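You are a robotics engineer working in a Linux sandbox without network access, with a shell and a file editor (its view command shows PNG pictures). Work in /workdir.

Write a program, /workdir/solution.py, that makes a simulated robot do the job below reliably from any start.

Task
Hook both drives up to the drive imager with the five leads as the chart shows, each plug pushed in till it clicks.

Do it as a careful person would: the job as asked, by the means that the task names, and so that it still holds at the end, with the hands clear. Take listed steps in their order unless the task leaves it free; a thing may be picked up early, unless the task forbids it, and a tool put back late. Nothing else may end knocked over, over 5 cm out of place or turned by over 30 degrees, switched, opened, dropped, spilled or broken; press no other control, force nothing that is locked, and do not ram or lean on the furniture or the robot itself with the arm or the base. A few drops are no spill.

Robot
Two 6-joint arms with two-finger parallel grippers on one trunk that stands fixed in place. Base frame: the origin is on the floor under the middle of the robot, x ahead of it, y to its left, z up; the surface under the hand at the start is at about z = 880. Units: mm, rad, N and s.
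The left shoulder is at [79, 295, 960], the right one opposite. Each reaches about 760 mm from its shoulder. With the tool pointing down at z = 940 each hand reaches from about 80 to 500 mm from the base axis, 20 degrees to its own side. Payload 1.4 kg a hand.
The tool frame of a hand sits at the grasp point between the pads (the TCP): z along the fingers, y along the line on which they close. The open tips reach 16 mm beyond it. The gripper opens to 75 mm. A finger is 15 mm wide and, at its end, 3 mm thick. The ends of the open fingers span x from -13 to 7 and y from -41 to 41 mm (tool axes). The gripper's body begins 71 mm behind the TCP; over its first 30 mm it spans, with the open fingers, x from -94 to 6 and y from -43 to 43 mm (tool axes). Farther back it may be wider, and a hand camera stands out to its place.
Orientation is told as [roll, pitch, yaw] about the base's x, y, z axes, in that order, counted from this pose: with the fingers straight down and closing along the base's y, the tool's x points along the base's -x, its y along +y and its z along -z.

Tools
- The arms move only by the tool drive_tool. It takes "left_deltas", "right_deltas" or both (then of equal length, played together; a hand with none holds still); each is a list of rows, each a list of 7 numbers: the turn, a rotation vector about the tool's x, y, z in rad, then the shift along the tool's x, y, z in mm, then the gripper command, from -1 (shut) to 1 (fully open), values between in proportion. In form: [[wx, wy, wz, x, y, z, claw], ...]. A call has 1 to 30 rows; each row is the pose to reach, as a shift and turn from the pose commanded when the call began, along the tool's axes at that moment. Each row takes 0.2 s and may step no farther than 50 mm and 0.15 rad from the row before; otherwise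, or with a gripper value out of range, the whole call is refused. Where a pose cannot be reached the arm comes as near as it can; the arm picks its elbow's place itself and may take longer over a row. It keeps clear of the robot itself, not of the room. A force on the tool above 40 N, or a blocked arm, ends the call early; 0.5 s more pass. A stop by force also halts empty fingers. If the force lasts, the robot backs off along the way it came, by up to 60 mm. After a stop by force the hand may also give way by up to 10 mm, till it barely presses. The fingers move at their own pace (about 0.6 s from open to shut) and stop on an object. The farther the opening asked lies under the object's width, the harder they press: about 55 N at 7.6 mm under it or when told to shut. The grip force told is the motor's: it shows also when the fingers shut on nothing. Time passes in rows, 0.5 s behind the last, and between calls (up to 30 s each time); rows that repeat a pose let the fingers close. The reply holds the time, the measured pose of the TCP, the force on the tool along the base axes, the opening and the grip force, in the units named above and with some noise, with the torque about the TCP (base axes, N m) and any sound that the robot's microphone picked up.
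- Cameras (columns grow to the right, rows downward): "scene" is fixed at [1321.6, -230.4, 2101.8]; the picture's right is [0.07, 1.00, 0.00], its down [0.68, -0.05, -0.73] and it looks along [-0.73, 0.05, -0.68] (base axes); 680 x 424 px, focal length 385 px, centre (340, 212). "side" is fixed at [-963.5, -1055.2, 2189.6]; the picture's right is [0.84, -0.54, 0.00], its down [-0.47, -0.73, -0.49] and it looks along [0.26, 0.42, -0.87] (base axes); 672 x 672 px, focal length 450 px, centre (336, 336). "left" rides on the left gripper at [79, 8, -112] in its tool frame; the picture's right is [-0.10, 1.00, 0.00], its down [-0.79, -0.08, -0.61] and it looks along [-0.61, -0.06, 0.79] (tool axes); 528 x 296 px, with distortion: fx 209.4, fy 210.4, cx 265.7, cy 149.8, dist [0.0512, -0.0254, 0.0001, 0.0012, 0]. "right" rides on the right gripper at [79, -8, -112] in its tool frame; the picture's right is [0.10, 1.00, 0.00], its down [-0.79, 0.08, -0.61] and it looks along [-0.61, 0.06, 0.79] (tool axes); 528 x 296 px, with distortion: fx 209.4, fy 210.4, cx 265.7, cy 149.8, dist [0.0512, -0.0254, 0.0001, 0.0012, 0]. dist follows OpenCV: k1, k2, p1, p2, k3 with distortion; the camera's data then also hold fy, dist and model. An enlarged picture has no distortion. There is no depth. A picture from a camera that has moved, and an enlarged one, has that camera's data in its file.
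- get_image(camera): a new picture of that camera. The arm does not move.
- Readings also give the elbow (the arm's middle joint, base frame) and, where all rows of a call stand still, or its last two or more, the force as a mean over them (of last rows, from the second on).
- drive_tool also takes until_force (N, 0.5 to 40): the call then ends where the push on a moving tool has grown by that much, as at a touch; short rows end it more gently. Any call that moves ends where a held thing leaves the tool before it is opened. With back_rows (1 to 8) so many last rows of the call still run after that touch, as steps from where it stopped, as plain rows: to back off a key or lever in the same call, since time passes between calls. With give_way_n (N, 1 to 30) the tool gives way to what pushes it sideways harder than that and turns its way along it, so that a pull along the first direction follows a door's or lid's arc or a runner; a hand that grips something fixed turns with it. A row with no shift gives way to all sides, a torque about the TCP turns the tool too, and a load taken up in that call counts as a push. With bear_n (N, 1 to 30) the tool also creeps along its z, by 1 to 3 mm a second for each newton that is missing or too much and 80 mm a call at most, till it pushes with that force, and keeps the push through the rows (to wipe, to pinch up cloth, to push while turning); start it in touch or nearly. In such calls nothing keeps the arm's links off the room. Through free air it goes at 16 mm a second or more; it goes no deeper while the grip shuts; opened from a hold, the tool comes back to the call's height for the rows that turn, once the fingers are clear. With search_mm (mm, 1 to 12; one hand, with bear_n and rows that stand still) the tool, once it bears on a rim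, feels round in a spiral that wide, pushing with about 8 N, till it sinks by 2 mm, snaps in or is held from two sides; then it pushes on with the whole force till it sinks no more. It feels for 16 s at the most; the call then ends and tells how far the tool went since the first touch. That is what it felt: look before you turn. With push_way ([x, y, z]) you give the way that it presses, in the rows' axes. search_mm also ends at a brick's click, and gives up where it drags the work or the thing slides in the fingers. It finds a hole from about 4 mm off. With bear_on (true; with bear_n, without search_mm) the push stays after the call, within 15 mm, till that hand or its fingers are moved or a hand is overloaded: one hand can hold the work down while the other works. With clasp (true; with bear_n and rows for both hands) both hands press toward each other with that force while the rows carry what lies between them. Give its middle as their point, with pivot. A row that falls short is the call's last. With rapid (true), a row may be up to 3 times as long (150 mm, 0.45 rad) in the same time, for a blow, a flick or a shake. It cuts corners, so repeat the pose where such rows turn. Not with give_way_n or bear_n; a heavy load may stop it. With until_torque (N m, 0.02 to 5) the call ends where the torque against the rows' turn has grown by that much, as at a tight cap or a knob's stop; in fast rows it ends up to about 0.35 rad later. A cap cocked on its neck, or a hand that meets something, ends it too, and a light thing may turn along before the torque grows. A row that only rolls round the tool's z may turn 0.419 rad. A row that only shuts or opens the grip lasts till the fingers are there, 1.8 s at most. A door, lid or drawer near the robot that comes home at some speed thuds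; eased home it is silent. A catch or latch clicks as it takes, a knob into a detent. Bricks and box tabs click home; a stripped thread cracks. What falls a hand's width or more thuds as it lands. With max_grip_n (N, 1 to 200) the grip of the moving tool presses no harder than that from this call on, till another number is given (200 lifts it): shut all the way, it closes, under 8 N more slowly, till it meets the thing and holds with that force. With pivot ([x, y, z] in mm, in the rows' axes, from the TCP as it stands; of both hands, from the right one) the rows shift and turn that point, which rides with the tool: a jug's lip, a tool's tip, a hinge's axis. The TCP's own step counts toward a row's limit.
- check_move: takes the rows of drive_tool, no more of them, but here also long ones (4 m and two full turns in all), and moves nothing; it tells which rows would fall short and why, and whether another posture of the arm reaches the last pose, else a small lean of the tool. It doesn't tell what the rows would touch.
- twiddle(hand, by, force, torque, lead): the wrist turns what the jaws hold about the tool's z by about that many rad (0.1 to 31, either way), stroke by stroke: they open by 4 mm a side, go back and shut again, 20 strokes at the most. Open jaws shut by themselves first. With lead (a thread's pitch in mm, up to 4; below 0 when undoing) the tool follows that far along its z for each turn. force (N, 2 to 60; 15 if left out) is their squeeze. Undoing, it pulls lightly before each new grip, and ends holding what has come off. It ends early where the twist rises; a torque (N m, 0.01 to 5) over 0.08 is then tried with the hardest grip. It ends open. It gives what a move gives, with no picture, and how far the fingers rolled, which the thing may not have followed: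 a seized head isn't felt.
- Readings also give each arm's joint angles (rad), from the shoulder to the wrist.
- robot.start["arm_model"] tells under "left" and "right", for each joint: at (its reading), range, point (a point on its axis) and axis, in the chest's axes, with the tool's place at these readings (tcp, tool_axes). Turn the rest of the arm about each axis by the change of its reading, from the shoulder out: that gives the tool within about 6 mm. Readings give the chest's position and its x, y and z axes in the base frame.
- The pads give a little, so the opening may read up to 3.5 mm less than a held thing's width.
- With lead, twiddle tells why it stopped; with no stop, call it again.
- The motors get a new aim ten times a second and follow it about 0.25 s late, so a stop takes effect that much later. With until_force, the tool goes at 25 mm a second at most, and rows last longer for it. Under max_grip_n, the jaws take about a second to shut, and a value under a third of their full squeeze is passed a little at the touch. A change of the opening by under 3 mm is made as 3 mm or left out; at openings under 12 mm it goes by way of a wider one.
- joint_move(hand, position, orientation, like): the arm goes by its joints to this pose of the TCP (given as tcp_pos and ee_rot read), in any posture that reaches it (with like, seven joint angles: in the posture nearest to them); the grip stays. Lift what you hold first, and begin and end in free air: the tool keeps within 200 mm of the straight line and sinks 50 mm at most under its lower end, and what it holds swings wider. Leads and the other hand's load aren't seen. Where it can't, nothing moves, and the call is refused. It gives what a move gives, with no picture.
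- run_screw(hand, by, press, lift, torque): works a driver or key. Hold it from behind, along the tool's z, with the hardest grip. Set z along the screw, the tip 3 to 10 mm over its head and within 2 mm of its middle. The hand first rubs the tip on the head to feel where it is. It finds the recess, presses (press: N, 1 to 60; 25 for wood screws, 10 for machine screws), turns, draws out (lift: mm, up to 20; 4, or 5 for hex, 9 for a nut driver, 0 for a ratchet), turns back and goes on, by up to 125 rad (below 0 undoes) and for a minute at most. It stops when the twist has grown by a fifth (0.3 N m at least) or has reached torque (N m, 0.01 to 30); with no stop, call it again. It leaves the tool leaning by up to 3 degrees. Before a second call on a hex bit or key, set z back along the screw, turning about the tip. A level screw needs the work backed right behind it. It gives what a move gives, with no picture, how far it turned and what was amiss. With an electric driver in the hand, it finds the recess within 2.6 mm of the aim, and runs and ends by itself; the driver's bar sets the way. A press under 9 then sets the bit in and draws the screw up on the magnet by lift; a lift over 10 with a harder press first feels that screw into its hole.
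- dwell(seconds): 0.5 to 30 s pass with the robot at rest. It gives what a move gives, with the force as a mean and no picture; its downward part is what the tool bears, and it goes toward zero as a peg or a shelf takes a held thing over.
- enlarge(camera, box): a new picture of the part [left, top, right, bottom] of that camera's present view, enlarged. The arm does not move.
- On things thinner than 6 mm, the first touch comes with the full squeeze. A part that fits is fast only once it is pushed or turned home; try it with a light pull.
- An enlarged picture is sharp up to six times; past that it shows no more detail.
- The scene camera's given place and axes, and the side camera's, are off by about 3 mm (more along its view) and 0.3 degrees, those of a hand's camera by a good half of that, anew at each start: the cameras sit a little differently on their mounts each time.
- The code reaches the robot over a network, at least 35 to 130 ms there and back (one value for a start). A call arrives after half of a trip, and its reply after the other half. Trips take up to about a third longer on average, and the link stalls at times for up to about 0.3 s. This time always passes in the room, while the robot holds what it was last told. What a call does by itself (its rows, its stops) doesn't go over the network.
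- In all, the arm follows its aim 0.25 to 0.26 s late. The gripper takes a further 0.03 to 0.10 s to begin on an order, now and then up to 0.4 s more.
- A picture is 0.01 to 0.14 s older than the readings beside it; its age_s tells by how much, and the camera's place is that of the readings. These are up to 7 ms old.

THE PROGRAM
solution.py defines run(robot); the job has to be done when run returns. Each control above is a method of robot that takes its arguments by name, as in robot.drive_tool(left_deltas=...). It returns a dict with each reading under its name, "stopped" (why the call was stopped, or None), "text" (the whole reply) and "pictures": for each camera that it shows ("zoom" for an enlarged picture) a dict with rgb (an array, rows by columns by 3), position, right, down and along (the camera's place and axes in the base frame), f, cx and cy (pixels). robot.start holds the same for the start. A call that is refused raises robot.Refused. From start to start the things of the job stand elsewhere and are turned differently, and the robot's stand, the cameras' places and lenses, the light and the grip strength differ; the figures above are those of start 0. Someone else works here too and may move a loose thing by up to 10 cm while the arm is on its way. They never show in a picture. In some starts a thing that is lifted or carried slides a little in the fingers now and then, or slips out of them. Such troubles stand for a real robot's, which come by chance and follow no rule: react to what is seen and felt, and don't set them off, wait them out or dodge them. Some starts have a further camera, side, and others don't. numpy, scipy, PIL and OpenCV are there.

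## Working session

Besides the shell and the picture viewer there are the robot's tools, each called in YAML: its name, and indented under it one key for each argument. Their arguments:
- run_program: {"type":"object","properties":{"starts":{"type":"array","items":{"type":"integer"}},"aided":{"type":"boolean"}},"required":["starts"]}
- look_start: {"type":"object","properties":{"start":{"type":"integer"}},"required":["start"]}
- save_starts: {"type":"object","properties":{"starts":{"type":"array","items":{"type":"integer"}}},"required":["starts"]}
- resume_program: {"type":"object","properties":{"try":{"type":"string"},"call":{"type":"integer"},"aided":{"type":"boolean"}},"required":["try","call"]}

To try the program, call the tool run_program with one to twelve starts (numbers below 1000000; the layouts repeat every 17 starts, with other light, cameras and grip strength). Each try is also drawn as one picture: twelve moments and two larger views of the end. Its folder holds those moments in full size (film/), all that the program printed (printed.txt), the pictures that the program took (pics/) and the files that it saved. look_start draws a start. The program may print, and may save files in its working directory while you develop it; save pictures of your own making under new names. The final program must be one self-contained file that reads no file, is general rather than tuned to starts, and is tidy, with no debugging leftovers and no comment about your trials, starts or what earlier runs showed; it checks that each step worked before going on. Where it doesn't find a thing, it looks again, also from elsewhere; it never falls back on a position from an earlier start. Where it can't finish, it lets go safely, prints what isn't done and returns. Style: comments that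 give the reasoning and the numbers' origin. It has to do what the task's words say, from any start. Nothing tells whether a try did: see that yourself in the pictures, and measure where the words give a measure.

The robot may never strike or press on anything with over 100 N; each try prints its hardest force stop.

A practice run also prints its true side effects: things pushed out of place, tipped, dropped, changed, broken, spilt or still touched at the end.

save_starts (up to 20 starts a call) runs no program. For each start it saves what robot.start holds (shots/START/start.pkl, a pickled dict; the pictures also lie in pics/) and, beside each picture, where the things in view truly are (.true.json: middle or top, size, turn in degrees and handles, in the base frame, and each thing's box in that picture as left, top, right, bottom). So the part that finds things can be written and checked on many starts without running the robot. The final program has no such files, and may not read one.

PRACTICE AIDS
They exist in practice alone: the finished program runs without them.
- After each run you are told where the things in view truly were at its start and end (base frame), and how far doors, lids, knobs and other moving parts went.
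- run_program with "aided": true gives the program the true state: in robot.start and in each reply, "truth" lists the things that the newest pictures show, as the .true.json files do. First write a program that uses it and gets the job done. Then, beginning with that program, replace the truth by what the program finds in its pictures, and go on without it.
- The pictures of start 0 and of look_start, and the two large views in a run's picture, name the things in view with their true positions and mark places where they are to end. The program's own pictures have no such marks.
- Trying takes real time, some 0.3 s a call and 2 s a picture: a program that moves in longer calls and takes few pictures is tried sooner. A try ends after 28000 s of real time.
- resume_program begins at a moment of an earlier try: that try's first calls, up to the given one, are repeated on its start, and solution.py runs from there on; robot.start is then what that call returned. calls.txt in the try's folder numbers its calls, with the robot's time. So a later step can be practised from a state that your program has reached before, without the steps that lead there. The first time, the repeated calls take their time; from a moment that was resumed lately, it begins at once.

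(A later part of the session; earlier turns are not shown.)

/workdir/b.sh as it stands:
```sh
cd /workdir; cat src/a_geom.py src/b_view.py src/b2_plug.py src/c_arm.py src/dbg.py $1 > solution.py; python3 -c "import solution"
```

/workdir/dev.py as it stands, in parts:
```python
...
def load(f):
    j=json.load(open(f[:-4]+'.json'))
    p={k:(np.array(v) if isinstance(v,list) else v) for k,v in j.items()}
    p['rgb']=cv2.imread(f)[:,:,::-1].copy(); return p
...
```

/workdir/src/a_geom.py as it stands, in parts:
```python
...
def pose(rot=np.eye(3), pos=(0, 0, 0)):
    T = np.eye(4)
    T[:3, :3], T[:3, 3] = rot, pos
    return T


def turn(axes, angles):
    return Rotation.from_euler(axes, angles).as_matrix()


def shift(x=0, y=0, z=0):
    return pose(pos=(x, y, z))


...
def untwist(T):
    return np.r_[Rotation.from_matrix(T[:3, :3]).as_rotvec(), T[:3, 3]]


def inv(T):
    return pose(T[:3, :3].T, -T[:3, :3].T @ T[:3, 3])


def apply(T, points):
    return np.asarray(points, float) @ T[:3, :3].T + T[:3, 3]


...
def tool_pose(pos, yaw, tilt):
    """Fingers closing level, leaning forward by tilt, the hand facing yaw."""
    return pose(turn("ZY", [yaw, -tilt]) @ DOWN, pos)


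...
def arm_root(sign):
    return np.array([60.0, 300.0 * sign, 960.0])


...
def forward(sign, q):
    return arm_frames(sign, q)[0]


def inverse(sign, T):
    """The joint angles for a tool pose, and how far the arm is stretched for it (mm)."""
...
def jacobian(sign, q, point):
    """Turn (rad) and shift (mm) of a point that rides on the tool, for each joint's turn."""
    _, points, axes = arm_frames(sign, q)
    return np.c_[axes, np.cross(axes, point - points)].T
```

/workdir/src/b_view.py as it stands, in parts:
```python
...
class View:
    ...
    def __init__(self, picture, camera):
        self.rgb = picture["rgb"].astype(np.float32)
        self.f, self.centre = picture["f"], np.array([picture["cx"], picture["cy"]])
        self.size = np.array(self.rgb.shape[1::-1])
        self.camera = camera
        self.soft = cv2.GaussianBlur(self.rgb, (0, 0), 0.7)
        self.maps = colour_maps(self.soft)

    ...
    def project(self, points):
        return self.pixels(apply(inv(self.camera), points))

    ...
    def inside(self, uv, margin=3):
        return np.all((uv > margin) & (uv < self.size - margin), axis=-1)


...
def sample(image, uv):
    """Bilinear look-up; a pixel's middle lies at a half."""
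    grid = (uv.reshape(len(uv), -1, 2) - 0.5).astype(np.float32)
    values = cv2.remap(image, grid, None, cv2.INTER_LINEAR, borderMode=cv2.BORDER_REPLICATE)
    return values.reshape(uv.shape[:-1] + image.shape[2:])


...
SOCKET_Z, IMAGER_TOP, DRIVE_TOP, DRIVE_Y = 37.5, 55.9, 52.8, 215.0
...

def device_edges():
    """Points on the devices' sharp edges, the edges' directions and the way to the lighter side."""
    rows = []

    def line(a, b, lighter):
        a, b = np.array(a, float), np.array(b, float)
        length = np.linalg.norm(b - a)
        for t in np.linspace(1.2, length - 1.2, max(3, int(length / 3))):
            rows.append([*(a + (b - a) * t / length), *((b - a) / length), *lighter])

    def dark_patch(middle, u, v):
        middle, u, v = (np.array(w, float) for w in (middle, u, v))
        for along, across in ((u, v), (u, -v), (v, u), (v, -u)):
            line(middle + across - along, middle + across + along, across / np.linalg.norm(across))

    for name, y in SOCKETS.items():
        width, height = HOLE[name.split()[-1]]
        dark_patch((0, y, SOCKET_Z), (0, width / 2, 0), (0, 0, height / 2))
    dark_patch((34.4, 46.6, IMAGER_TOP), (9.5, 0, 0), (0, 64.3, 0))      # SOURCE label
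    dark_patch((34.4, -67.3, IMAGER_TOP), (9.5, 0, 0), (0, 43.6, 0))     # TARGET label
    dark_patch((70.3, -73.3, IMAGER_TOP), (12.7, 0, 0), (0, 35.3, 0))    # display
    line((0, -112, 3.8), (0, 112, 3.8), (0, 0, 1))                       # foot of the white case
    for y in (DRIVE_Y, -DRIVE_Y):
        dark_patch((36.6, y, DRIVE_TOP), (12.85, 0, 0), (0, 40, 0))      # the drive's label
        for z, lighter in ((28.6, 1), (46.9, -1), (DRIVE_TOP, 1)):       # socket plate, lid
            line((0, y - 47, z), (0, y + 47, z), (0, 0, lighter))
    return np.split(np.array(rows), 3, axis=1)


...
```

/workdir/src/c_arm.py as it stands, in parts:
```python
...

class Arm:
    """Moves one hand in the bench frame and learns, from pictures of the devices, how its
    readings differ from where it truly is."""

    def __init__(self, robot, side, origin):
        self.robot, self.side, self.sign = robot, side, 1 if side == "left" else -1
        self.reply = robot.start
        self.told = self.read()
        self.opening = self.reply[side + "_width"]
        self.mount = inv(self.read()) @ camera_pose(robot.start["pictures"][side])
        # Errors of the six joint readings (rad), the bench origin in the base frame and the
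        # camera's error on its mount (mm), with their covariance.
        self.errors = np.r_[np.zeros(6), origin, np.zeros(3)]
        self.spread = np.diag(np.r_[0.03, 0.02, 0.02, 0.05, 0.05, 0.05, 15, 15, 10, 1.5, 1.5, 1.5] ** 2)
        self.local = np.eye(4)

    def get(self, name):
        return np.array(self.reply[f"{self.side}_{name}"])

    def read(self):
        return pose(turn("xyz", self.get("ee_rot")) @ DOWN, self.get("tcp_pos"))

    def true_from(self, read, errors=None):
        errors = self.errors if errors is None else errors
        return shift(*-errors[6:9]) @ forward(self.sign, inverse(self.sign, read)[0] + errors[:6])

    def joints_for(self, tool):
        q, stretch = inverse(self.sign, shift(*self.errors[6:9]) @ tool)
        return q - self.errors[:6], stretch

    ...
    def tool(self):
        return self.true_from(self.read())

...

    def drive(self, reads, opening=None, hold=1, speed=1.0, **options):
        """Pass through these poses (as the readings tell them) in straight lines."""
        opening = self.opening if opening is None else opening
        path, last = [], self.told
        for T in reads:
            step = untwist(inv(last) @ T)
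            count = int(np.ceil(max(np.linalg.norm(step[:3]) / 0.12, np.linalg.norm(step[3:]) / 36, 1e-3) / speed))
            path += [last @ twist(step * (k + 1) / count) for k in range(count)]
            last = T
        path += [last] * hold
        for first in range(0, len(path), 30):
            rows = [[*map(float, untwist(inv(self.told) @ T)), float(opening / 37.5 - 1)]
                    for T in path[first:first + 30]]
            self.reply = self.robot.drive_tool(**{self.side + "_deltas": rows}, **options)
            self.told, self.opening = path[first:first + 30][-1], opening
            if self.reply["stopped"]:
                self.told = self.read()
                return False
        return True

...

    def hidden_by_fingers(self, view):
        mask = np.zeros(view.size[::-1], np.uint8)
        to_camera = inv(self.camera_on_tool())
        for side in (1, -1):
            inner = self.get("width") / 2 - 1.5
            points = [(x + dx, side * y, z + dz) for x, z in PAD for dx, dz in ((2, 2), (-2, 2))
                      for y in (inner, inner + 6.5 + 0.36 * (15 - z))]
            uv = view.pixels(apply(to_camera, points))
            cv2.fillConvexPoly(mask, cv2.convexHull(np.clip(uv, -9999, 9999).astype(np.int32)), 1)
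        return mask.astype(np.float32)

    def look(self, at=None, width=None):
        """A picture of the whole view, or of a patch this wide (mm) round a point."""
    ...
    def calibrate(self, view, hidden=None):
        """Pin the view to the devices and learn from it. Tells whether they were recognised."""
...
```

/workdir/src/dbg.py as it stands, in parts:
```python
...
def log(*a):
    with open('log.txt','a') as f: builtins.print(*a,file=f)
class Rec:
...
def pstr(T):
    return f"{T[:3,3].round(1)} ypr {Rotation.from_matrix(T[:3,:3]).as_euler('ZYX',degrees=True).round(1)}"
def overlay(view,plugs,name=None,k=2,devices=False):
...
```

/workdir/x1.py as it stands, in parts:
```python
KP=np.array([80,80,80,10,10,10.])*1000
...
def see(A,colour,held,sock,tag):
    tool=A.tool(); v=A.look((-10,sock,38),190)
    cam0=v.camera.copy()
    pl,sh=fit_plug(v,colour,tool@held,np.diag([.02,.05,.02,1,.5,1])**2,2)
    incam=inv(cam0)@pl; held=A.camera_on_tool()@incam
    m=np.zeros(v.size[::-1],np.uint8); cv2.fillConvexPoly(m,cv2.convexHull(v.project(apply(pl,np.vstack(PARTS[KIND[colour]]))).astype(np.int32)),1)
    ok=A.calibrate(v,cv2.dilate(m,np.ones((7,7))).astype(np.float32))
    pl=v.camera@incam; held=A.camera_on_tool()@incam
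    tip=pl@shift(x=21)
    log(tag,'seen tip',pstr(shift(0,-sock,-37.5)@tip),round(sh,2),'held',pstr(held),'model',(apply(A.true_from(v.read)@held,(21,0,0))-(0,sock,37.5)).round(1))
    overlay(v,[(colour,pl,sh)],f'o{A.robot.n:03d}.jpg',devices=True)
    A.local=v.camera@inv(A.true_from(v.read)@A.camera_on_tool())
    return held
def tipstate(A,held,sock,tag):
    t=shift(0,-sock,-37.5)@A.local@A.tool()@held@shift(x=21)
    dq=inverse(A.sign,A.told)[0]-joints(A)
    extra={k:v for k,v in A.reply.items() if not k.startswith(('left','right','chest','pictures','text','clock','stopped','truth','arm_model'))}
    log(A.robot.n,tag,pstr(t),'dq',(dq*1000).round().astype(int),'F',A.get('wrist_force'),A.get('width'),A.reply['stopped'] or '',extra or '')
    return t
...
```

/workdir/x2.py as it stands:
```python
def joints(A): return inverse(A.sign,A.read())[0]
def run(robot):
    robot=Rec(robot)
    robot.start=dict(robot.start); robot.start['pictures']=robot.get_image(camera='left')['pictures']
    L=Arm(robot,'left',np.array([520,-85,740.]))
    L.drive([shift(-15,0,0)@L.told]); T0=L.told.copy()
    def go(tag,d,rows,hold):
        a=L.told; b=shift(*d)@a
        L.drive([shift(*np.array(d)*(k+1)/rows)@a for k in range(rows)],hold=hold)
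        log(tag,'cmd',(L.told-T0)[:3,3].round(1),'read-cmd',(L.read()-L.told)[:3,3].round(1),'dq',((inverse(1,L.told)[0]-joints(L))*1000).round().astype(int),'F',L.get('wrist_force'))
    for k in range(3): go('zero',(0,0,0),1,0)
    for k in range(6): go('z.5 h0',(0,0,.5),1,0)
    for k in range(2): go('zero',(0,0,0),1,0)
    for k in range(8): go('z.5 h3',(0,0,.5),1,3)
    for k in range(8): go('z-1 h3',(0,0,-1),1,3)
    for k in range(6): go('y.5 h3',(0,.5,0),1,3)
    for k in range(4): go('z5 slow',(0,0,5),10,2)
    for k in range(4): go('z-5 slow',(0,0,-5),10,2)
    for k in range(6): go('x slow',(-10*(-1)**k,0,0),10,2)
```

```bash
cd /workdir; python3 - <<'EOF'
s=open('x1.py').read()
s=s[:s.index('def run(robot)')]
s=s.replace("    overlay(v,[(colour,pl,sh)],f'o{A.robot.n:03d}.jpg',devices=True)\n","")
s=s.replace(""",round(sh,2),'held',pstr(held),'model',(apply(A.true_from(v.read)@held,(21,0,0))-(0,sock,37.5)).round(1))""",""",round(sh,2),'held',held[:3,3].round(1))""")
s+='''def run(robot):
    robot=Rec(robot)
    robot.start=dict(robot.start); robot.start['pictures']=robot.get_image(camera='left')['pictures']
    L=Arm(robot,'left',np.array([518.4,-77.2,740.4])); L.errors[:6]=[-0.02,0,0.01,0.06,0,-0.05]; L.opening=0
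    L.spread*=0.1
    held=pose(turn('ZYX',np.radians([180,-28.4,180])),(2.8,0.1,13.1)); sock=43
    held=see(L,'blue',held,sock,'0'); held=see(L,'blue',held,sock,'1'); L.local=np.eye(4)
    def cmd(x,y,z,F=0):
        G=shift(x-21,sock+y,37.5+z); q=L.joints_for(G@inv(held))[0]; R=forward(1,q)
        ax=(R@inv(G@inv(held)))[:3,0]
        return forward(1,q+jacobian(1,q,apply(R@held,(21,0,0)))[3:].T@ax*F/KP)
    bias=np.zeros(2)
    for pulse,aims in ((0,[(0,4),(0,4),(0,2.5),(0,1.5),(0,1),(0,0),(0,-1),(0,-1.5),(0,-2.5),(1,0),(1.5,0),(2.5,0),(0,0)]),(17,[(0,3),(0,2.5),(0,2),(0,1.6),(0,1.2),(0,0.8),(0,0.4),(0,0)])):
      for aim in aims:
        y,z=aim+bias
        L.drive([cmd(-12,y,z)],hold=0)
        L.drive([cmd(x,y,z) for x in (-9,-6,-3,0,2)]+[cmd(2,y,z,F) for F in (1,2.5,4)],hold=1)
        t=apply(L.tool()@held,(21,0,0))-(0,sock,37.5); log('aim',aim,'bias',bias,'read',t.round(1))
        e=L.errors.copy(); S=L.spread.copy(); h=see(L,'blue',held,sock,'   '); seen=apply(L.local@L.tool()@h,(21,0,0))-(0,sock,37.5); L.errors=e; L.spread=S
        if abs(aim[1])>1.4 or abs(aim[0])>1.4: bias-=0.6*(seen[1:]-aim)
        if pulse:
            L.drive([cmd(2,y,z,F) for F in (8,12,17,17,17,12,8,4)],hold=1,speed=1.2); log('  pulse',L.reply.get('heard'),L.reply['stopped'])
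            see(L,'blue',held,sock,'   after'); L.errors=e; L.spread=S
            if 'heard' in L.reply: break
    L.drive([cmd(8,y,z)]); tipstate(L,held,sock,'relax')
    for F in (2,4,6,8,10):
        L.drive([cmd(8,y,z,-F)],speed=0.6); t=tipstate(L,held,sock,f'pull{F}')
        if t[0,3]<-3: break
'''
open('x2.py','w').write(s)
EOF
sh b.sh x2.py
```

```text
(no output)
```

resume_program:
  try: "008_start2"
  call: 55

```text
start 2: the program ran to its end; ended at 112 s after 58 calls; force stops 0; side effects: wrig blue data b is still touched; picture: runs/012_start2/film.png
truly, at the start (base frame, mm): red data lead middle [400.0, -205.0, 743.0]; red data plug middle [495.0, -220.0, 745.0], turned -116.0 degrees; red data plug middle [471.0, -271.0, 745.0], turned -116.0 degrees; yellow power lead middle [520.0, 244.0, 743.0]; yellow power plug middle [601.0, 297.0, 745.0], turned -74.0 degrees; yellow power plug middle [616.0, 243.0, 745.0], turned -74.0 degrees; green serial lead middle [378.0, -95.0, 743.0]; green serial plug middle [460.0, -44.0, 745.0], turned -75.0 degrees; green serial plug middle [474.0, -99.0, 745.0], turned -75.0 degrees; yellow power lead middle [559.0, -458.0, 743.0]; yellow power plug middle [654.0, -437.0, 745.0], turned -94.0 degrees; yellow power plug middle [650.0, -493.0, 745.0], turned -94.0 degrees; blue data lead middle [358.0, 52.0, 743.0]; blue data plug middle [445.0, 94.0, 745.0], turned -81.0 degrees; blue data plug middle [454.0, 39.0, 745.0], turned -81.0 degrees; plug-in power module middle [370.0, 473.0, 763.0], turned -90.0 degrees
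truly, at the end (base frame, mm): red data lead middle [400.0, -205.0, 743.0]; red data plug middle [495.0, -220.0, 745.0], turned -116.0 degrees; red data plug middle [471.0, -271.0, 745.0], turned -116.0 degrees; yellow power lead middle [520.0, 244.0, 743.0]; yellow power plug middle [601.0, 297.0, 745.0], turned -74.0 degrees; yellow power plug middle [616.0, 243.0, 745.0], turned -74.0 degrees; green serial lead middle [378.0, -95.0, 743.0]; green serial plug middle [460.0, -44.0, 745.0], turned -75.0 degrees; green serial plug middle [474.0, -99.0, 745.0], turned -75.0 degrees; yellow power lead middle [559.0, -458.0, 743.0]; yellow power plug middle [654.0, -437.0, 745.0], turned -94.0 degrees; yellow power plug middle [650.0, -493.0, 745.0], turned -94.0 degrees; blue data lead middle [401.0, -9.0, 752.0]; blue data plug middle [448.0, 92.0, 745.0], turned -49.0 degrees; blue data plug middle [515.0, -42.0, 776.0], turned -90.0 degrees; hook-up chart middle [830.0, -212.0, 873.0], turned -92.0 degrees
```

```bash
cd /workdir; grep -v "cal left" $(ls -d runs/* | tail -1)/log.txt | cut -c1-200
```

```text
0 seen tip [-4.4 -0.2  1.9] ypr [ 0.5 -0.6  0.3] 0.9 held [ 2.6  0.  13.4]
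1 seen tip [-4.3 -0.2  1.9] ypr [ 0.5 -0.6  0.1] 0.87 held [ 2.6 -0.  13.5]
aim (0, 4) bias [0. 0.] read [3.1 2.2 1.8]
    seen tip [ 1.3  0.7 -0.3] ypr [0.2 0.5 0.2] 0.9 held [ 2.5 -0.  13.7]
aim (0, 4) bias [-0.44  2.34] read [1.8 2.1 6.7]
    seen tip [-0.1  0.3  5.3] ypr [0.2 0.5 0. ] 0.9 held [ 2.6  0.  13.6]
aim (0, 2.5) bias [-0.75  1.26] read [1.5 1.4 3.2]
    seen tip [ 0.2 -0.4  2. ] ypr [ 0.2  0.2 -0.2] 0.88 held [ 2.4 -0.  13.9]
aim (0, 1.5) bias [-0.57  1.49] read [2.8 0.5 1.2]
    seen tip [ 1.1 -0.8 -0.4] ypr [-0.   0.8  0.3] 0.94 held [ 2.5 -0.1 13.7]
aim (0, 1) bias [-0.06  2.48] read [3.2 2.3 1.6]
    seen tip [ 1.3  0.6 -0.3] ypr [-0.1  0.5  0.3] 0.9 held [ 2.6 -0.1 13.6]
aim (0, 0) bias [-0.06  2.48] read [2.9 1.4 0.9]
    seen tip [ 1.4 -0.4 -0.4] ypr [0.  0.4 0.1] 0.89 held [ 2.5 -0.  13.8]
aim (0, -1) bias [-0.06  2.48] read [2.8 1.4 0.6]
    seen tip [ 1.5 -0.6 -0.5] ypr [-0.2  0.1 -0.1] 0.89 held [ 2.5 -0.1 13.8]
aim (0, -1.5) bias [-0.06  2.48] read [3.1 1.  0.7]
    seen tip [ 1.6 -0.8 -0.6] ypr [-0.2  0.2  0.3] 0.9 held [ 2.3 -0.1 14. ]
aim (0, -2.5) bias [0.53 1.93] read [2.6 0.8 0.8]
    seen tip [ 0.9 -1.  -0.3] ypr [-0.1  0.2  0. ] 0.86 held [ 2.6 -0.1 13.6]
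aim (1, 0) bias [1.22 0.44] read [3.4 2.1 0.8]
    seen tip [ 1.6  0.4 -0.2] ypr [ 0.   0.1 -0.2] 0.89 held [ 2.4 -0.  13.7]
aim (1.5, 0) bias [1.22 0.44] read [3.  2.5 0.7]
    seen tip [ 1.3  0.5 -0.4] ypr [-0.2  0.4 -0.3] 0.89 held [ 2.5 -0.1 13.7]
aim (2.5, 0) bias [1.86 0.65] read [1.5 5.7 0. ]
    seen tip [-0.2  3.9 -0.6] ypr [-0.2  0.   0.4] 0.9 held [ 2.5 -0.  13.5]
aim (0, 0) bias [1.1  0.99] read [3.  1.5 0.7]
    seen tip [ 1.6 -0.4 -0.5] ypr [-0.3  0.2 -0.2] 0.89 held [ 2.5 -0.1 13.9]
aim (0, 3) bias [1.1  0.99] read [2.8 2.8 0.9]
    seen tip [ 1.5  0.7 -0.5] ypr [0.2 0.4 0.1] 0.89 held [ 2.4 -0.  13.9]
  pulse None None
   after seen tip [ 5.4  0.2 -0.1] ypr [ 0.4 -1.1 -0.4] 0.91 held [ 2.5 -0.  13.6]
aim (0, 2.5) bias [0.54 3.1 ] read [6.7 1.8 1.2]
    seen tip [ 5.5  0.1 -0.2] ypr [ 0.3 -0.6 -0.2] 0.89 held [ 2.4 -0.1 13.8]
  pulse snap None
   after seen tip [ 6.7  0.3 -0.1] ypr [ 0.4 -0.8 -0.4] 0.91 held [ 2.6 -0.  13.5]
53 relax [ 6.3 -0.9 -0.2] ypr [ 0.1  0.1 -0.1] dq [ -2  -5 -13  16  -3  -5] F [-0.6  0.9  0.9] 14.0  
54 pull2 [ 3.9 -4.1 -0.2] ypr [-0.3  0.4 -0.2] dq [  2  -3  -1  46 -21  -6] F [ 1.2 -0.8  0.3] 14.0  
55 pull4 [ 2.6 -4.8 -0.9] ypr [-0.5  1.   0.1] dq [ 10 -11  28  60 -40  -5] F [-0.1  3.1 -0.1] 14.0  
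56 pull6 [ 1.2 -5.4 -1.5] ypr [-0.6  1.2  0.1] dq [ 17  -7  34  94 -61  -7] F [ 4.5 -1.2  0.6] 14.0  
57 pull8 [ 0.4 -5.7 -1.6] ypr [-0.7  1.3  0.1] dq [ 26  -2  38 130 -82  -6] F [ 7.3 -1.2  1.9] 14.0  
58 pull10 [-0.4 -6.7 -2.1] ypr [-0.9  1.4 -0. ] dq [  34    1   42  169 -101   -4] F [ 9.  -1.3  0.1] 14.0  
```

```bash
cd /workdir; python3 - <<'EOF'
exec(open('src/a_geom.py').read())
import pickle,json
np.set_printoptions(suppress=True,linewidth=200,precision=2)
for s in range(17):
    st=pickle.load(open(f'shots/{s}/start.pkl','rb'))
    print(s,[np.round(st[k+'_tcp_pos']).astype(int).tolist() for k in('left','right')],st['left_ee_rot'],np.round(st['chest position']),list(st['pictures']))
exec(open('src/b_view.py').read())
for r in (130,170,200,250):
  for t in (0,0.3,0.6,0.9):
    zs=[z for z in range(900,1300,10) if abs(inverse(1,tool_pose((60+r,300,z),0,t))[0][3])<1.5 and inverse(1,tool_pose((60+r,300,z),0,t))[0][2]<3]
    print(r,t,zs[:1],zs[-1:])
EOF
```

```text
0 [[324, 228, 977], [289, -553, 1001]] [0.002, -0.004, 0.0] [ -0.  -0. 960.] ['scene', 'right', 'left', 'side']
1 [[287, 173, 1010], [266, -58, 976]] [0.004, -0.003, 0.0] [  0.   0. 960.] ['scene', 'right', 'left', 'side']
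2 [[322, 95, 976], [332, -212, 977]] [-0.002, -0.007, 0.002] [ -0.   0. 960.] ['scene', 'right', 'left', 'side']
3 [[344, 196, 977], [283, -432, 1014]] [0.002, -0.001, 0.002] [ -0.   0. 960.] ['scene', 'right', 'left', 'side']
4 [[308, 126, 977], [309, -124, 977]] [-0.007, 0.002, -0.002] [  0.   0. 960.] ['scene', 'right', 'left', 'side']
5 [[273, 444, 1012], [301, -143, 977]] [0.014, 0.002, 0.0] [  0.   0. 960.] ['scene', 'right', 'left', 'side']
6 [[320, 99, 977], [325, -224, 977]] [0.005, 0.0, 0.001] [  0.  -0. 960.] ['scene', 'right', 'left', 'side']
7 [[308, 126, 977], [304, -138, 977]] [-0.003, 0.003, -0.003] [  0.   0. 960.] ['scene', 'right', 'left', 'side']
8 [[293, 162, 1017], [258, -577, 978]] [-0.002, -0.007, 0.0] [ -0.  -0. 960.] ['scene', 'right', 'left', 'side']
9 [[304, 136, 978], [254, -576, 976]] [-0.007, 0.0, -0.002] [ -0.   0. 960.] ['scene', 'right', 'left', 'side']
10 [[311, 124, 977], [246, -472, 975]] [-0.009, -0.005, -0.002] [  0.   0. 960.] ['scene', 'right', 'left', 'side']
11 [[342, 196, 977], [305, -132, 977]] [-0.003, 0.005, 0.0] [ -0.  -0. 960.] ['scene', 'right', 'left', 'side']
12 [[256, 472, 976], [301, -142, 977]] [0.014, -0.002, 0.002] [  0.  -0. 960.] ['scene', 'right', 'left', 'side']
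13 [[274, 444, 1007], [304, -136, 1010]] [0.011, -0.002, 0.0] [ -0.   0. 960.] ['scene', 'right', 'left', 'side']
14 [[317, 103, 977], [296, -152, 1010]] [-0.005, 0.0, -0.002] [  0.  -0. 960.] ['scene', 'right', 'left', 'side']
15 [[299, 258, 1005], [266, -64, 977]] [0.002, 0.003, 0.002] [ -0.   0. 960.] ['scene', 'right', 'left', 'side']
16 [[290, 166, 1028], [262, -75, 977]] [-0.003, 0.002, 0.002] [ -0.   0. 960.] ['scene', 'right', 'left', 'side']
130 0 [900] [1000]
130 0.3 [900] [1050]
130 0.6 [900] [1110]
130 0.9 [900] [1190]
170 0 [900] [1020]
170 0.3 [900] [1070]
170 0.6 [900] [1140]
170 0.9 [900] [1220]
200 0 [900] [1020]
200 0.3 [900] [1080]
200 0.6 [900] [1150]
200 0.9 [900] [1240]
250 0 [900] [1020]
250 0.3 [900] [1090]
250 0.6 [900] [1170]
250 0.9 [900] [1250]
```

```bash
cd /workdir; python3 - <<'EOF'
s=open('src/c_arm.py').read()
a=s.index('    def drive(self'); b=s.index('    def hidden_by_fingers')
s=s[:a]+'''    def play(self, path, opening=None):
        """Send one row for each of these poses (as the readings tell them). False if stopped."""
        opening = self.opening if opening is None else opening
        for first in range(0, len(path), 30):
            part = path[first:first + 30]
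            rows = [[*map(float, untwist(inv(self.told) @ T)), float(opening / 37.5 - 1)] for T in part]
            self.reply = self.robot.drive_tool(**{self.side + "_deltas": rows})
            self.told, self.opening = part[-1], opening
            if self.reply["stopped"]:
                log("STOP", self.reply["stopped"])  #dbg
                self.told = self.read()
                return False
        return True

    def drive(self, *reads, opening=None, hold=1, speed=1.0):
        """Pass through these poses in straight lines, the wrist's joints turning evenly."""
        path, last = [], self.told
        for goal in reads:
            q0, q1 = inverse(self.sign, last)[0], inverse(self.sign, goal)[0]

            def between(share):
                return pose(forward(self.sign, q0 + (q1 - q0) * share)[:3, :3],
                            (last + (goal - last) * share)[:3, 3])

            pace = max(np.linalg.norm(untwist(inv(between(s)) @ between(s + 0.1))[:3]) for s in (0, 0.45, 0.9))
            count = int(np.ceil(max(10 * pace / 0.12, np.linalg.norm((goal - last)[:3, 3]) / 40, 1e-3) / speed))
            path += [between((k + 1) / count) for k in range(count)]
            last = goal
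        return self.play(path + [last] * hold, opening)

    def move(self, *tools, **options):
        return self.drive(*map(self.read_for, tools), **options)

    def folded(self, bearing=0.0):
        """Drawn in and raised: the whole hand is then more than 350 mm above the bench."""
        return tool_pose(arm_root(self.sign) + [190 * np.cos(bearing), 190 * np.sin(bearing), 160], bearing, 0.6)

    def park(self):
        """Fold the arm where it is, and only then swing it to the front, clear of what stands by."""
        x, y, _ = self.told[:3, 3] - arm_root(self.sign)
        self.drive(self.folded(np.arctan2(y, x)), self.folded(), opening=75, hold=0)

'''+s[b:]
s=s.replace("def __init__(self, robot, side, origin):","def __init__(self, robot, side):").replace("np.r_[np.zeros(6), origin, np.zeros(3)]","np.zeros(12)")
s=s.replace("        self.local = np.eye(4)\n","")
s+='''    def find_devices(self):
        """Look for the devices from above, from further places if need be."""
        for x, y, yaw in ((380, 170, -0.2), (380, 20, -0.3), (300, 170, -0.2), (430, 280, 0.0), (430, 100, -0.5)):
            self.errors = np.r_[np.zeros(8), BENCH_Z, np.zeros(3)]
            self.spread = np.diag(FIRST_SPREAD**2)
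            self.drive(tool_pose((x, self.sign * y, BENCH_Z + 250), self.sign * yaw, 0.1))
            view = self.look()
            x, y, yaw, score = labels_in(view)
            log("labels", self.side, x, y, yaw, score)  #dbg
            # A turn of the devices on the bench is the same as an error of the arm's first joint.
            root = arm_root(self.sign) * [1, 1, 0]
            self.errors[0] = self.sign * yaw
            self.errors[6:9] = root + turn("z", -yaw) @ ([x, y, BENCH_Z] - root)
            if score > 0.25 and self.calibrate(self.look((20, 0, 40), 520)):
                return True
        return False
'''
s=s.replace("np.diag(np.r_[0.03, 0.02, 0.02, 0.05, 0.05, 0.05, 15, 15, 10, 1.5, 1.5, 1.5] ** 2)","np.diag(FIRST_SPREAD**2)")
s=s.replace("\n\nclass Arm:","BENCH_Z = 740.0\nFIRST_SPREAD = np.array([0.04, 0.02, 0.02, 0.05, 0.05, 0.05, 20, 20, 10, 1.5, 1.5, 1.5])\n\n\nclass Arm:")
open('src/c_arm.py','w').write(s)
s=open('src/b_view.py').read()
s=s.replace('''    dark_patch((34.4, 46.6, IMAGER_TOP), (9.5, 0, 0), (0, 64.3, 0))      # SOURCE label
    dark_patch((34.4, -67.3, IMAGER_TOP), (9.5, 0, 0), (0, 43.6, 0))     # TARGET label
''','''    for _, middle, depth, width in LABELS:
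        dark_patch(middle, (depth / 2, 0, 0), (0, width / 2, 0))
''').replace('''        dark_patch((36.6, y, DRIVE_TOP), (12.85, 0, 0), (0, 40, 0))      # the drive's label
''','')
s=s.replace('''

def device_edges():''','''# The SOURCE and TARGET labels on top: colour, middle, depth and width.
LABELS = [("red", (34.4, 46.6, IMAGER_TOP), 19.0, 128.6), ("blue", (34.4, -67.3, IMAGER_TOP), 19.0, 87.2),
          ("red", (36.6, DRIVE_Y, DRIVE_TOP), 25.7, 80.0), ("blue", (36.6, -DRIVE_Y, DRIVE_TOP), 25.7, 80.0)]


def labels_in(view):
    """Where the row of labels lies in the view's frame: x, y, yaw, and how well it matches (to 1)."""
    cell, corner = 4.0, np.array([150.0, -700.0])
    x, y = np.meshgrid(corner[0] + cell * np.arange(200), corner[1] + cell * np.arange(350), indexing="ij")
    uv = view.project(np.dstack([x, y, np.full(x.shape, IMAGER_TOP)]))
    plans = {c: cv2.GaussianBlur(sample(view.maps[c], uv) * view.inside(uv), (0, 0), 1.2) for c in ("red", "blue")}
    best = (0, 0, 0, -np.inf)
    for yaw in np.arange(-0.5, 0.51, 0.025):
        score = np.zeros(x.shape)
        for colour, middle, depth, width in LABELS:
            for along in np.arange(-width / 2 + 6, width / 2, 12):
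                for across, weight in ((0, 1), (-depth, -1)):
                    step = turn("z", yaw) @ np.add(middle, (across, along, 0)) / cell
                    score += weight / 32 * np.roll(plans[colour], -np.round(step[:2]).astype(int), (0, 1))
        k = score.argmax()
        best = max(best, (x.flat[k], y.flat[k], yaw, score.flat[k]), key=lambda found: found[3])
    return best


def device_edges():''')
open('src/b_view.py','w').write(s)
EOF
cat >> src/dbg.py <<'EOF'
def keep(view,name):
    with open(name+'.pkl','wb') as f: pickle.dump({'rgb':view.rgb.astype(np.uint8),'f':view.f,'cx':view.centre[0],'cy':view.centre[1],'camera':view.camera},f)
EOF
cat > x1.py <<'EOF'
def run(robot):
    robot=Rec(robot)
    arms=[Arm(robot,'left'),Arm(robot,'right')]
    for A in arms: A.park()
    for A in arms:
        ok=A.find_devices(); log(A.side,ok,A.errors)
        s=A.sign
        for k,(p,yaw,t) in enumerate((((-130,s*100,230),0,0.0),((-60,s*230,220),s*0.1,0.1),((-40,s*100,90),0,0.5))):
            G=tool_pose(p,yaw,t)
            if k==1 and s<0: G[1,3]=max(G[1,3],-280-A.errors[7])
            while A.joints_for(G)[1]>500: G[0,3]-=10
            A.move(G); v=A.look(); A.calibrate(v); keep(v,f'{A.side}{k}')
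        log(A.side,A.errors,'rig in base',pstr(A.read()@inv(A.tool())))
        A.park()
EOF
sh b.sh x1.py
```

```text
(no output)
```

run_program:
  starts: [0,3,8,9,10,5]

```text
start 0: the program ran to its end; ended at 32 s after 22 calls; force stops 0; side effects: none; picture: runs/013_start0/film.png
truly, at the start (base frame, mm): red data lead middle [343.0, -98.0, 743.0]; red data plug middle [401.0, -21.0, 745.0], turned -54.0 degrees; red data plug middle [434.0, -66.0, 745.0], turned -54.0 degrees; yellow power lead middle [353.0, 335.0, 743.0]; yellow power plug middle [445.0, 365.0, 745.0], turned -89.0 degrees; yellow power plug middle [446.0, 309.0, 745.0], turned -89.0 degrees; green serial lead middle [287.0, 84.0, 743.0]; green serial plug middle [383.0, 95.0, 745.0], turned -100.0 degrees; green serial plug middle [373.0, 40.0, 745.0], turned -100.0 degrees; yellow power lead middle [618.0, -260.0, 743.0]; yellow power plug middle [686.0, -191.0, 745.0], turned -61.0 degrees; yellow power plug middle [713.0, -240.0, 745.0], turned -61.0 degrees; blue data lead middle [309.0, 179.0, 743.0]; blue data plug middle [401.0, 209.0, 745.0], turned -89.0 degrees; blue data plug middle [402.0, 153.0, 745.0], turned -89.0 degrees; laser printer cord middle [584.0, -566.0, 937.0]
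truly, at the end (base frame, mm): red data lead middle [343.0, -98.0, 743.0]; red data plug middle [401.0, -21.0, 745.0], turned -54.0 degrees; red data plug middle [434.0, -66.0, 745.0], turned -54.0 degrees; yellow power lead middle [353.0, 335.0, 743.0]; yellow power plug middle [445.0, 365.0, 745.0], turned -89.0 degrees; yellow power plug middle [446.0, 309.0, 745.0], turned -89.0 degrees; green serial lead middle [287.0, 84.0, 743.0]; green serial plug middle [383.0, 95.0, 745.0], turned -100.0 degrees; green serial plug middle [373.0, 40.0, 745.0], turned -100.0 degrees; yellow power lead middle [618.0, -260.0, 743.0]; yellow power plug middle [686.0, -191.0, 745.0], turned -61.0 degrees; yellow power plug middle [713.0, -240.0, 745.0], turned -61.0 degrees; blue data lead middle [309.0, 179.0, 743.0]; blue data plug middle [401.0, 209.0, 745.0], turned -89.0 degrees; blue data plug middle [402.0, 153.0, 745.0], turned -89.0 degrees; laser printer plug middle [630.0, -483.0, 1000.0], turned 0.0 degrees

start 3: the program ran to its end; ended at 30 s after 22 calls; force stops 0; side effects: none; picture: runs/013_start3/film.png
truly, at the start (base frame, mm): red data lead middle [364.0, -42.0, 743.0]; red data plug middle [460.0, -49.0, 745.0], turned -111.0 degrees; red data plug middle [439.0, -102.0, 745.0], turned -111.0 degrees; yellow power lead middle [639.0, 427.0, 743.0]; yellow power plug middle [735.0, 420.0, 745.0], turned -110.0 degrees; yellow power plug middle [716.0, 368.0, 745.0], turned -110.0 degrees; green serial lead middle [358.0, 73.0, 744.0]; green serial plug middle [455.0, 75.0, 746.0], turned -106.0 degrees; green serial plug middle [438.0, 21.0, 745.0], turned -105.0 degrees; yellow power lead middle [676.0, -359.0, 742.0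]; yellow power plug middle [736.0, -283.0, 745.0], turned -55.0 degrees; yellow power plug middle [768.0, -329.0, 745.0], turned -55.0 degrees; blue data lead middle [388.0, 104.0, 743.0]; blue data plug middle [447.0, 178.0, 745.0], turned -60.0 degrees; blue data plug middle [484.0, 132.0, 745.0], turned -57.0 degrees
truly, at the end (base frame, mm): red data lead middle [364.0, -42.0, 743.0]; red data plug middle [460.0, -49.0, 745.0], turned -111.0 degrees; red data plug middle [439.0, -102.0, 745.0], turned -111.0 degrees; yellow power lead middle [639.0, 427.0, 743.0]; yellow power plug middle [735.0, 420.0, 745.0], turned -110.0 degrees; yellow power plug middle [716.0, 368.0, 745.0], turned -110.0 degrees; green serial lead middle [358.0, 73.0, 744.0]; green serial plug middle [455.0, 75.0, 746.0], turned -106.0 degrees; green serial plug middle [438.0, 21.0, 745.0], turned -105.0 degrees; yellow power lead middle [676.0, -359.0, 742.0]; yellow power plug middle [736.0, -283.0, 745.0], turned -55.0 degrees; yellow power plug middle [768.0, -329.0, 745.0], turned -55.0 degrees; blue data lead middle [388.0, 104.0, 743.0]; blue data plug middle [447.0, 178.0, 745.0], turned -60.0 degrees; blue data plug middle [484.0, 132.0, 745.0], turned -57.0 degrees

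start 8: the program ran to its end; ended at 35 s after 22 calls; force stops 0; side effects: none; picture: runs/013_start8/film.png
truly, at the start (base frame, mm): red data lead middle [285.0, -96.0, 743.0]; red data plug middle [380.0, -84.0, 745.0], turned -100.0 degrees; red data plug middle [371.0, -139.0, 745.0], turned -100.0 degrees; yellow power lead middle [393.0, 377.0, 743.0]; yellow power plug middle [465.0, 442.0, 745.0], turned -65.0 degrees; yellow power plug middle [489.0, 391.0, 745.0], turned -65.0 degrees; green serial lead middle [309.0, 32.0, 743.0]; green serial plug middle [403.0, 49.0, 745.0], turned -96.0 degrees; green serial plug middle [397.0, -6.0, 745.0], turned -96.0 degrees; yellow power lead middle [495.0, -385.0, 743.0]; yellow power plug middle [565.0, -318.0, 745.0], turned -63.0 degrees; yellow power plug middle [590.0, -367.0, 745.0], turned -63.0 degrees; blue data lead middle [297.0, 144.0, 743.0]; blue data plug middle [392.0, 158.0, 745.0], turned -99.0 degrees; blue data plug middle [384.0, 103.0, 745.0], turned -99.0 degrees; laser printer cord middle [584.0, -616.0, 937.0]
truly, at the end (base frame, mm): red data lead middle [285.0, -96.0, 743.0]; red data plug middle [380.0, -84.0, 745.0], turned -100.0 degrees; red data plug middle [371.0, -139.0, 745.0], turned -100.0 degrees; yellow power lead middle [393.0, 377.0, 743.0]; yellow power plug middle [465.0, 442.0, 745.0], turned -65.0 degrees; yellow power plug middle [489.0, 391.0, 745.0], turned -65.0 degrees; green serial lead middle [309.0, 32.0, 743.0]; green serial plug middle [403.0, 49.0, 745.0], turned -96.0 degrees; green serial plug middle [397.0, -6.0, 745.0], turned -96.0 degrees; yellow power lead middle [495.0, -385.0, 743.0]; yellow power plug middle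 [565.0, -318.0, 745.0], turned -63.0 degrees; yellow power plug middle [590.0, -367.0, 745.0], turned -63.0 degrees; blue data lead middle [297.0, 144.0, 743.0]; blue data plug middle [392.0, 158.0, 745.0], turned -99.0 degrees; blue data plug middle [384.0, 103.0, 745.0], turned -99.0 degrees; plug-in power module middle [320.0, 573.0, 763.0], turned -90.0 degrees

start 9: the program ran to its end; ended at 34 s after 22 calls; force stops 0; side effects: none; picture: runs/013_start9/film.png
truly, at the start (base frame, mm): red data lead middle [260.0, -65.0, 743.0]; red data plug middle [355.0, -46.0, 745.0], turned -96.0 degrees; red data plug middle [350.0, -101.0, 745.0], turned -95.0 degrees; yellow power lead middle [386.0, 374.0, 743.0]; yellow power plug middle [470.0, 421.0, 745.0], turned -78.0 degrees; yellow power plug middle [482.0, 367.0, 745.0], turned -78.0 degrees; green serial lead middle [341.0, 2.0, 743.0]; green serial plug middle [430.0, 31.0, 745.0], turned -84.0 degrees; green serial plug middle [436.0, -24.0, 745.0], turned -84.0 degrees; yellow power lead middle [409.0, -343.0, 743.0]; yellow power plug middle [501.0, -313.0, 745.0], turned -89.0 degrees; yellow power plug middle [502.0, -369.0, 745.0], turned -89.0 degrees; blue data lead middle [322.0, 135.0, 743.0]; blue data plug middle [418.0, 139.0, 745.0], turned -104.0 degrees; blue data plug middle [405.0, 85.0, 745.0], turned -104.0 degrees; laser printer cord middle [584.0, -616.0, 937.0]
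truly, at the end (base frame, mm): red data lead middle [260.0, -65.0, 743.0]; red data plug middle [355.0, -46.0, 745.0], turned -96.0 degrees; red data plug middle [350.0, -101.0, 745.0], turned -95.0 degrees; yellow power lead middle [386.0, 374.0, 743.0]; yellow power plug middle [470.0, 421.0, 745.0], turned -78.0 degrees; yellow power plug middle [482.0, 367.0, 745.0], turned -78.0 degrees; green serial lead middle [341.0, 2.0, 743.0]; green serial plug middle [430.0, 31.0, 745.0], turned -84.0 degrees; green serial plug middle [436.0, -24.0, 745.0], turned -84.0 degrees; yellow power lead middle [409.0, -343.0, 743.0]; yellow power plug middle [501.0, -313.0, 745.0], turned -89.0 degrees; yellow power plug middle [502.0, -369.0, 745.0], turned -89.0 degrees; blue data lead middle [322.0, 135.0, 743.0]; blue data plug middle [418.0, 139.0, 745.0], turned -104.0 degrees; blue data plug middle [405.0, 85.0, 745.0], turned -104.0 degrees

start 10: the program ran to its end; ended at 38 s after 28 calls; force stops 0; side effects: none; picture: runs/013_start10/film.png
truly, at the start (base frame, mm): red data lead middle [313.0, -162.0, 743.0]; red data plug middle [401.0, -122.0, 745.0], turned -82.0 degrees; red data plug middle [409.0, -177.0, 745.0], turned -82.0 degrees; yellow power lead middle [457.0, 339.0, 743.0]; yellow power plug middle [552.0, 354.0, 745.0], turned -98.0 degrees; yellow power plug middle [545.0, 299.0, 745.0], turned -98.0 degrees; green serial lead middle [344.0, -50.0, 743.0]; green serial plug middle [433.0, -14.0, 745.0], turned -84.0 degrees; green serial plug middle [438.0, -69.0, 745.0], turned -84.0 degrees; yellow power lead middle [650.0, -325.0, 743.0]; yellow power plug middle [747.0, -295.0, 745.0], turned -118.0 degrees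; yellow power plug middle [721.0, -345.0, 745.0], turned -118.0 degrees; blue data lead middle [381.0, 152.0, 743.0]; blue data plug middle [478.0, 147.0, 745.0], turned -110.0 degrees; blue data plug middle [459.0, 94.0, 745.0], turned -110.0 degrees; laser printer cord middle [634.0, -666.0, 937.0]
truly, at the end (base frame, mm): red data lead middle [313.0, -162.0, 743.0]; red data plug middle [401.0, -122.0, 745.0], turned -82.0 degrees; red data plug middle [409.0, -177.0, 745.0], turned -82.0 degrees; yellow power lead middle [457.0, 339.0, 743.0]; yellow power plug middle [552.0, 354.0, 745.0], turned -98.0 degrees; yellow power plug middle [545.0, 299.0, 745.0], turned -98.0 degrees; green serial lead middle [344.0, -50.0, 743.0]; green serial plug middle [433.0, -14.0, 745.0], turned -84.0 degrees; green serial plug middle [438.0, -69.0, 745.0], turned -84.0 degrees; yellow power lead middle [650.0, -325.0, 743.0]; yellow power plug middle [747.0, -295.0, 745.0], turned -118.0 degrees; yellow power plug middle [721.0, -345.0, 745.0], turned -118.0 degrees; blue data lead middle [381.0, 152.0, 743.0]; blue data plug middle [478.0, 147.0, 745.0], turned -110.0 degrees; blue data plug middle [459.0, 94.0, 745.0], turned -110.0 degrees; plug-in power module middle [370.0, 523.0, 763.0], turned -90.0 degrees

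start 5: the program ran to its end; ended at 33 s after 22 calls; force stops 0; side effects: none; picture: runs/013_start5/film.png
truly, at the start (base frame, mm): red data lead middle [304.0, -79.0, 743.0]; red data plug middle [400.0, -95.0, 745.0], turned -115.0 degrees; red data plug middle [375.0, -141.0, 745.0], turned -115.0 degrees; yellow power lead middle [401.0, 318.0, 743.0]; yellow power plug middle [475.0, 380.0, 745.0], turned -67.0 degrees; yellow power plug middle [497.0, 329.0, 745.0], turned -67.0 degrees; green serial lead middle [312.0, -8.0, 768.0]; green serial plug middle [392.0, 18.0, 746.0], turned -42.0 degrees; green serial plug middle [404.0, -30.0, 749.0], turned -15.0 degrees; yellow power lead middle [630.0, -330.0, 743.0]; yellow power plug middle [674.0, -238.0, 745.0], turned -70.0 degrees; yellow power plug middle [693.0, -291.0, 745.0], turned -70.0 degrees; blue data lead middle [336.0, 96.0, 743.0]; blue data plug middle [432.0, 105.0, 745.0], turned -101.0 degrees; blue data plug middle [421.0, 50.0, 745.0], turned -101.0 degrees; plug-in power module middle [320.0, 523.0, 763.0], turned -90.0 degrees
truly, at the end (base frame, mm): red data lead middle [304.0, -79.0, 743.0]; red data plug middle [400.0, -95.0, 745.0], turned -115.0 degrees; red data plug middle [375.0, -141.0, 745.0], turned -115.0 degrees; yellow power lead middle [401.0, 318.0, 743.0]; yellow power plug middle [475.0, 380.0, 745.0], turned -67.0 degrees; yellow power plug middle [497.0, 329.0, 745.0], turned -67.0 degrees; green serial lead middle [312.0, -8.0, 768.0]; green serial plug middle [392.0, 18.0, 746.0], turned -42.0 degrees; green serial plug middle [404.0, -30.0, 749.0], turned -15.0 degrees; yellow power lead middle [630.0, -330.0, 743.0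]; yellow power plug middle [674.0, -238.0, 745.0], turned -70.0 degrees; yellow power plug middle [693.0, -291.0, 745.0], turned -70.0 degrees; blue data lead middle [336.0, 96.0, 743.0]; blue data plug middle [432.0, 105.0, 745.0], turned -101.0 degrees; blue data plug middle [421.0, 50.0, 745.0], turned -101.0 degrees; plug-in power module middle [320.0, 523.0, 763.0], turned -90.0 degrees
```

```bash
cd /workdir; for s in 0 3 8 9 10 5; do echo == $s; cut -c1-170 runs/013_start$s/log.txt | grep -v "True" ; done
```

```text
== 0
labels left 490.0 56.0 0.025000000000000466 0.3821025102109438
  cal left 0.98 [1.55 0.48 0.73] [-6.4  9.3  4.1]
  cal left 0.96 [-0.01  0.   -0.11] [-0.4  0.4  0.9]
  cal left 0.96 [-0.01 -0.35 -0.2 ] [-0.8 -1.4 -2.6]
  cal left 0.87 [0.08 0.06 0.39] [ 1.4 -1.2 -0.7]
left [  0.    -0.01   0.01   0.03   0.01  -0.03 472.9   65.95 740.83   0.52  -0.26  -0.44] rig in base [486.1  58.1 746.3] ypr [ 1.3 -1.3 -1.8]
labels right 458.0 52.0 0.025000000000000466 0.3907779978667238
  cal right 1.0 [-2.07  0.46  1.22] [ -8.1 -19.4 -15.4]
  cal right 0.98 [ 0.08 -0.34 -0.19] [ 0.6 -3.5 -0.8]
  cal right 0.99 [-0.08  0.2   0.02] [0.8 0.1 0. ]
  cal right 0.94 [ 0.15  0.18 -0.07] [-1.5 -0.6 -0.5]
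right [ -0.01  -0.     0.    -0.04  -0.02   0.03 489.17  65.51 739.06   0.42  -0.1   -0.08] rig in base [477.5  58.  732.2] ypr [ 1.5  1.2 -2.5]
== 3
labels left 534.0 64.0 4.440892098500626e-16 0.28304467975849434
  cal left 0.96 [ 1.75 -0.92  0.02] [6.  7.9 4.4]
  cal left 0.96 [-0.03 -0.22  0.18] [-0.4 -0.2 -0.2]
  cal left 0.93 [-0.2  -0.12 -0.25] [ 0.6 -1.  -1.4]
  cal left 0.84 [-0.14  0.01  0.09] [ 1.  -0.2  0.9]
left [ -0.01  -0.     0.     0.03  -0.02  -0.02 521.55  67.14 741.18   0.24   0.04   0.15] rig in base [531.6  61.3 745.1] ypr [ 1.  -1.7 -0.4]
labels right 526.0 56.0 4.440892098500626e-16 0.27697785216504067
  cal right 1.0 [-0.49  0.83 -0.78] [-11.2  -5.1  -4.3]
  cal right 0.98 [ 0.04 -0.28 -0.31] [ 0.2 -0.1  2.6]
  cal right 0.99 [0.01 0.37 0.08] [ 1.1  1.6 -1.2]
  cal right 0.92 [ 0.28  0.2  -0.42] [-2.6 -1.4 -0.3]
right [ -0.02  -0.     0.01  -0.02  -0.    -0.04 531.71  60.63 737.13   0.6    0.04  -0.31] rig in base [530.   69.8 741.7] ypr [-1.2  0.1  0.8]
== 8
labels left 490.0 -12.0 4.440892098500626e-16 0.3362489936889352
  cal left 0.99 [ 3.56  2.44 -0.92] [-20.1  18.7   8.8]
  cal left 0.98 [0.15 0.02 0.11] [ 0.3 -0.   0.7]
  cal left 0.99 [ 0.18 -0.21 -0.19] [-1.6  0.5 -0.6]
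  cal left 0.95 [ 0.34 -0.09  0.19] [ 1.1 -0.6  1.8]
left [ -0.01  -0.     0.01   0.06   0.02   0.03 465.69  15.32 740.72   0.63  -0.15  -0.09] rig in base [478.8  -1.4 751.1] ypr [-2.3 -3.1 -1.7]
labels right 490.0 36.0 -0.07499999999999962 0.2977638505612959
  cal right 0.91 [ 1.06 -3.42  0.4 ] [34.2  4.9  1.2]
  cal right 0.8 [-0.39 -0.01  0.1 ] [0.7 2.7 2.2]
  cal right 0.85 [0.04 0.3  0.01] [-0.  -2.6 -2.6]
  cal right 0.76 [ 0.28 -0.32 -0.6 ] [-1.2  0.   3.9]
right [  0.01  -0.02   0.     0.03   0.04  -0.02 474.75  12.47 744.48   1.04   0.07   0.26] rig in base [481.2  21.6 745.5] ypr [-0.9  0.1  2.8]
== 9
labels left 486.0 0.0 -0.0499999999999996 0.32639310276817485
  cal left 0.99 [ 2.69 -0.86  0.49] [ 1.3 17.7  5.8]
  cal left 0.98 [0.25 0.21 0.29] [ 1.3 -0.3 -0. ]
  cal left 0.96 [ 0.02 -0.42 -0.18] [-2.   2.4  0.7]
  cal left 0.97 [ 0.45 -0.49  0.16] [ 0.9 -2.3 -0.9]
left [ -0.01  -0.     0.01   0.05  -0.01   0.02 469.21  14.79 737.87   0.85  -0.14  -0.83] rig in base [481.8   4.1 745.7] ypr [-1.3 -3.  -0.5]
labels right 474.0 12.0 -0.12499999999999967 0.32758382089374355
  cal right 0.96 [-2.69 -4.53 -0.27] [ 30.1 -20.9 -19.5]
  cal right 0.86 [-0.36  0.42  0.42] [1.9 4.  3. ]
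  cal right 0.88 [0.09 0.16 0.05] [-3.3 -3.2 -3.7]
  cal right 0.82 [ 0.24 -0.05 -0.55] [-0.7 -1.1  1.6]
right [  0.03  -0.01  -0.01  -0.03   0.06  -0.05 489.    17.69 739.54   1.41   0.19  -0.34] rig in base [480.9  13.  733.8] ypr [-3.   3.9  2.5]
== 10
labels left 574.0 -76.0 0.15000000000000058 0.29480293658359685
calibrate failed 0.5038759689922481
labels left 550.0 -76.0 0.10000000000000053 0.31320986188705513
  cal left 0.99 [ 3.05  7.05 -1.12] [-48.4  25.4  28.4]
  cal left 0.97 [ 0.51 -0.66 -0.46] [ 0.7 -3.1 -3.2]
  cal left 0.97 [ 0.1  -0.26 -0.44] [ 0.9 -3.4 -4.8]
  cal left 0.88 [0.05 0.19 0.32] [-0.3  1.2  2.8]
left [  0.01   0.    -0.     0.07   0.05   0.   517.54 -34.98 741.7   -0.09  -0.44   0.55] rig in base [532.3 -53.1 757.6] ypr [-0.8 -2.5 -4.1]
labels right 502.0 536.0 -0.5 0.2777799889214017
calibrate failed 0.16666666666666666
labels right 534.0 -20.0 -0.09999999999999964 0.33909839629855654
  cal right 0.99 [ 1.53 -4.98  1.47] [33.2 11.9 13.9]
  cal right 0.98 [-0.07  0.57  0.62] [-1.  -6.2 -5.2]
  cal right 0.99 [-0.13  0.26  0.43] [-0.6 -1.9 -4.4]
  cal right 0.97 [ 0.05 -0.14 -0.43] [-1.3  1.6  1. ]
right [  0.02   0.    -0.     0.04   0.03  -0.01 521.54 -34.22 742.13  -0.4    0.67   0.59] rig in base [532.9 -29.8 750.2] ypr [-0.5 -1.4  2.3]
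== 5
labels left 510.0 -40.0 0.15000000000000058 0.2930483807106594
  cal left 0.9 [ 1.61  4.97 -3.28] [-29.9   8.3   0.9]
  cal left 0.85 [-0.26  0.3  -0.05] [-1.   8.7  6.8]
  cal left 0.92 [-0.02 -0.23 -0.03] [ 0.8 -1.5 -2.2]
  cal left 0.74 [0.48 0.59 1.18] [3.  0.6 7.2]
left [  0.    -0.02  -0.     0.05   0.02  -0.05 472.   -32.41 745.5    0.94  -1.58   0.66] rig in base [483.7 -45.8 746.6] ypr [ 2.1 -0.8 -3.3]
labels right 490.0 -44.0 -0.024999999999999578 0.3700919672039015
  cal right 0.99 [1.66 1.35 0.82] [-13.    4.5  -0.3]
  cal right 0.97 [-0.06 -0.09 -0.05] [0.2 0.1 0.7]
  cal right 0.99 [-0.07  0.4   0.16] [ 1.  -0.7 -2.2]
  cal right 0.93 [ 0.32 -0.   -0.68] [-2.6 -0.9  0.7]
right [ -0.01  -0.02   0.02   0.03  -0.03  -0.04 472.76 -35.75 741.15   0.67   0.23  -0.12] rig in base [490.1 -31.3 744.8] ypr [-2.3 -2.2  0.4]
```

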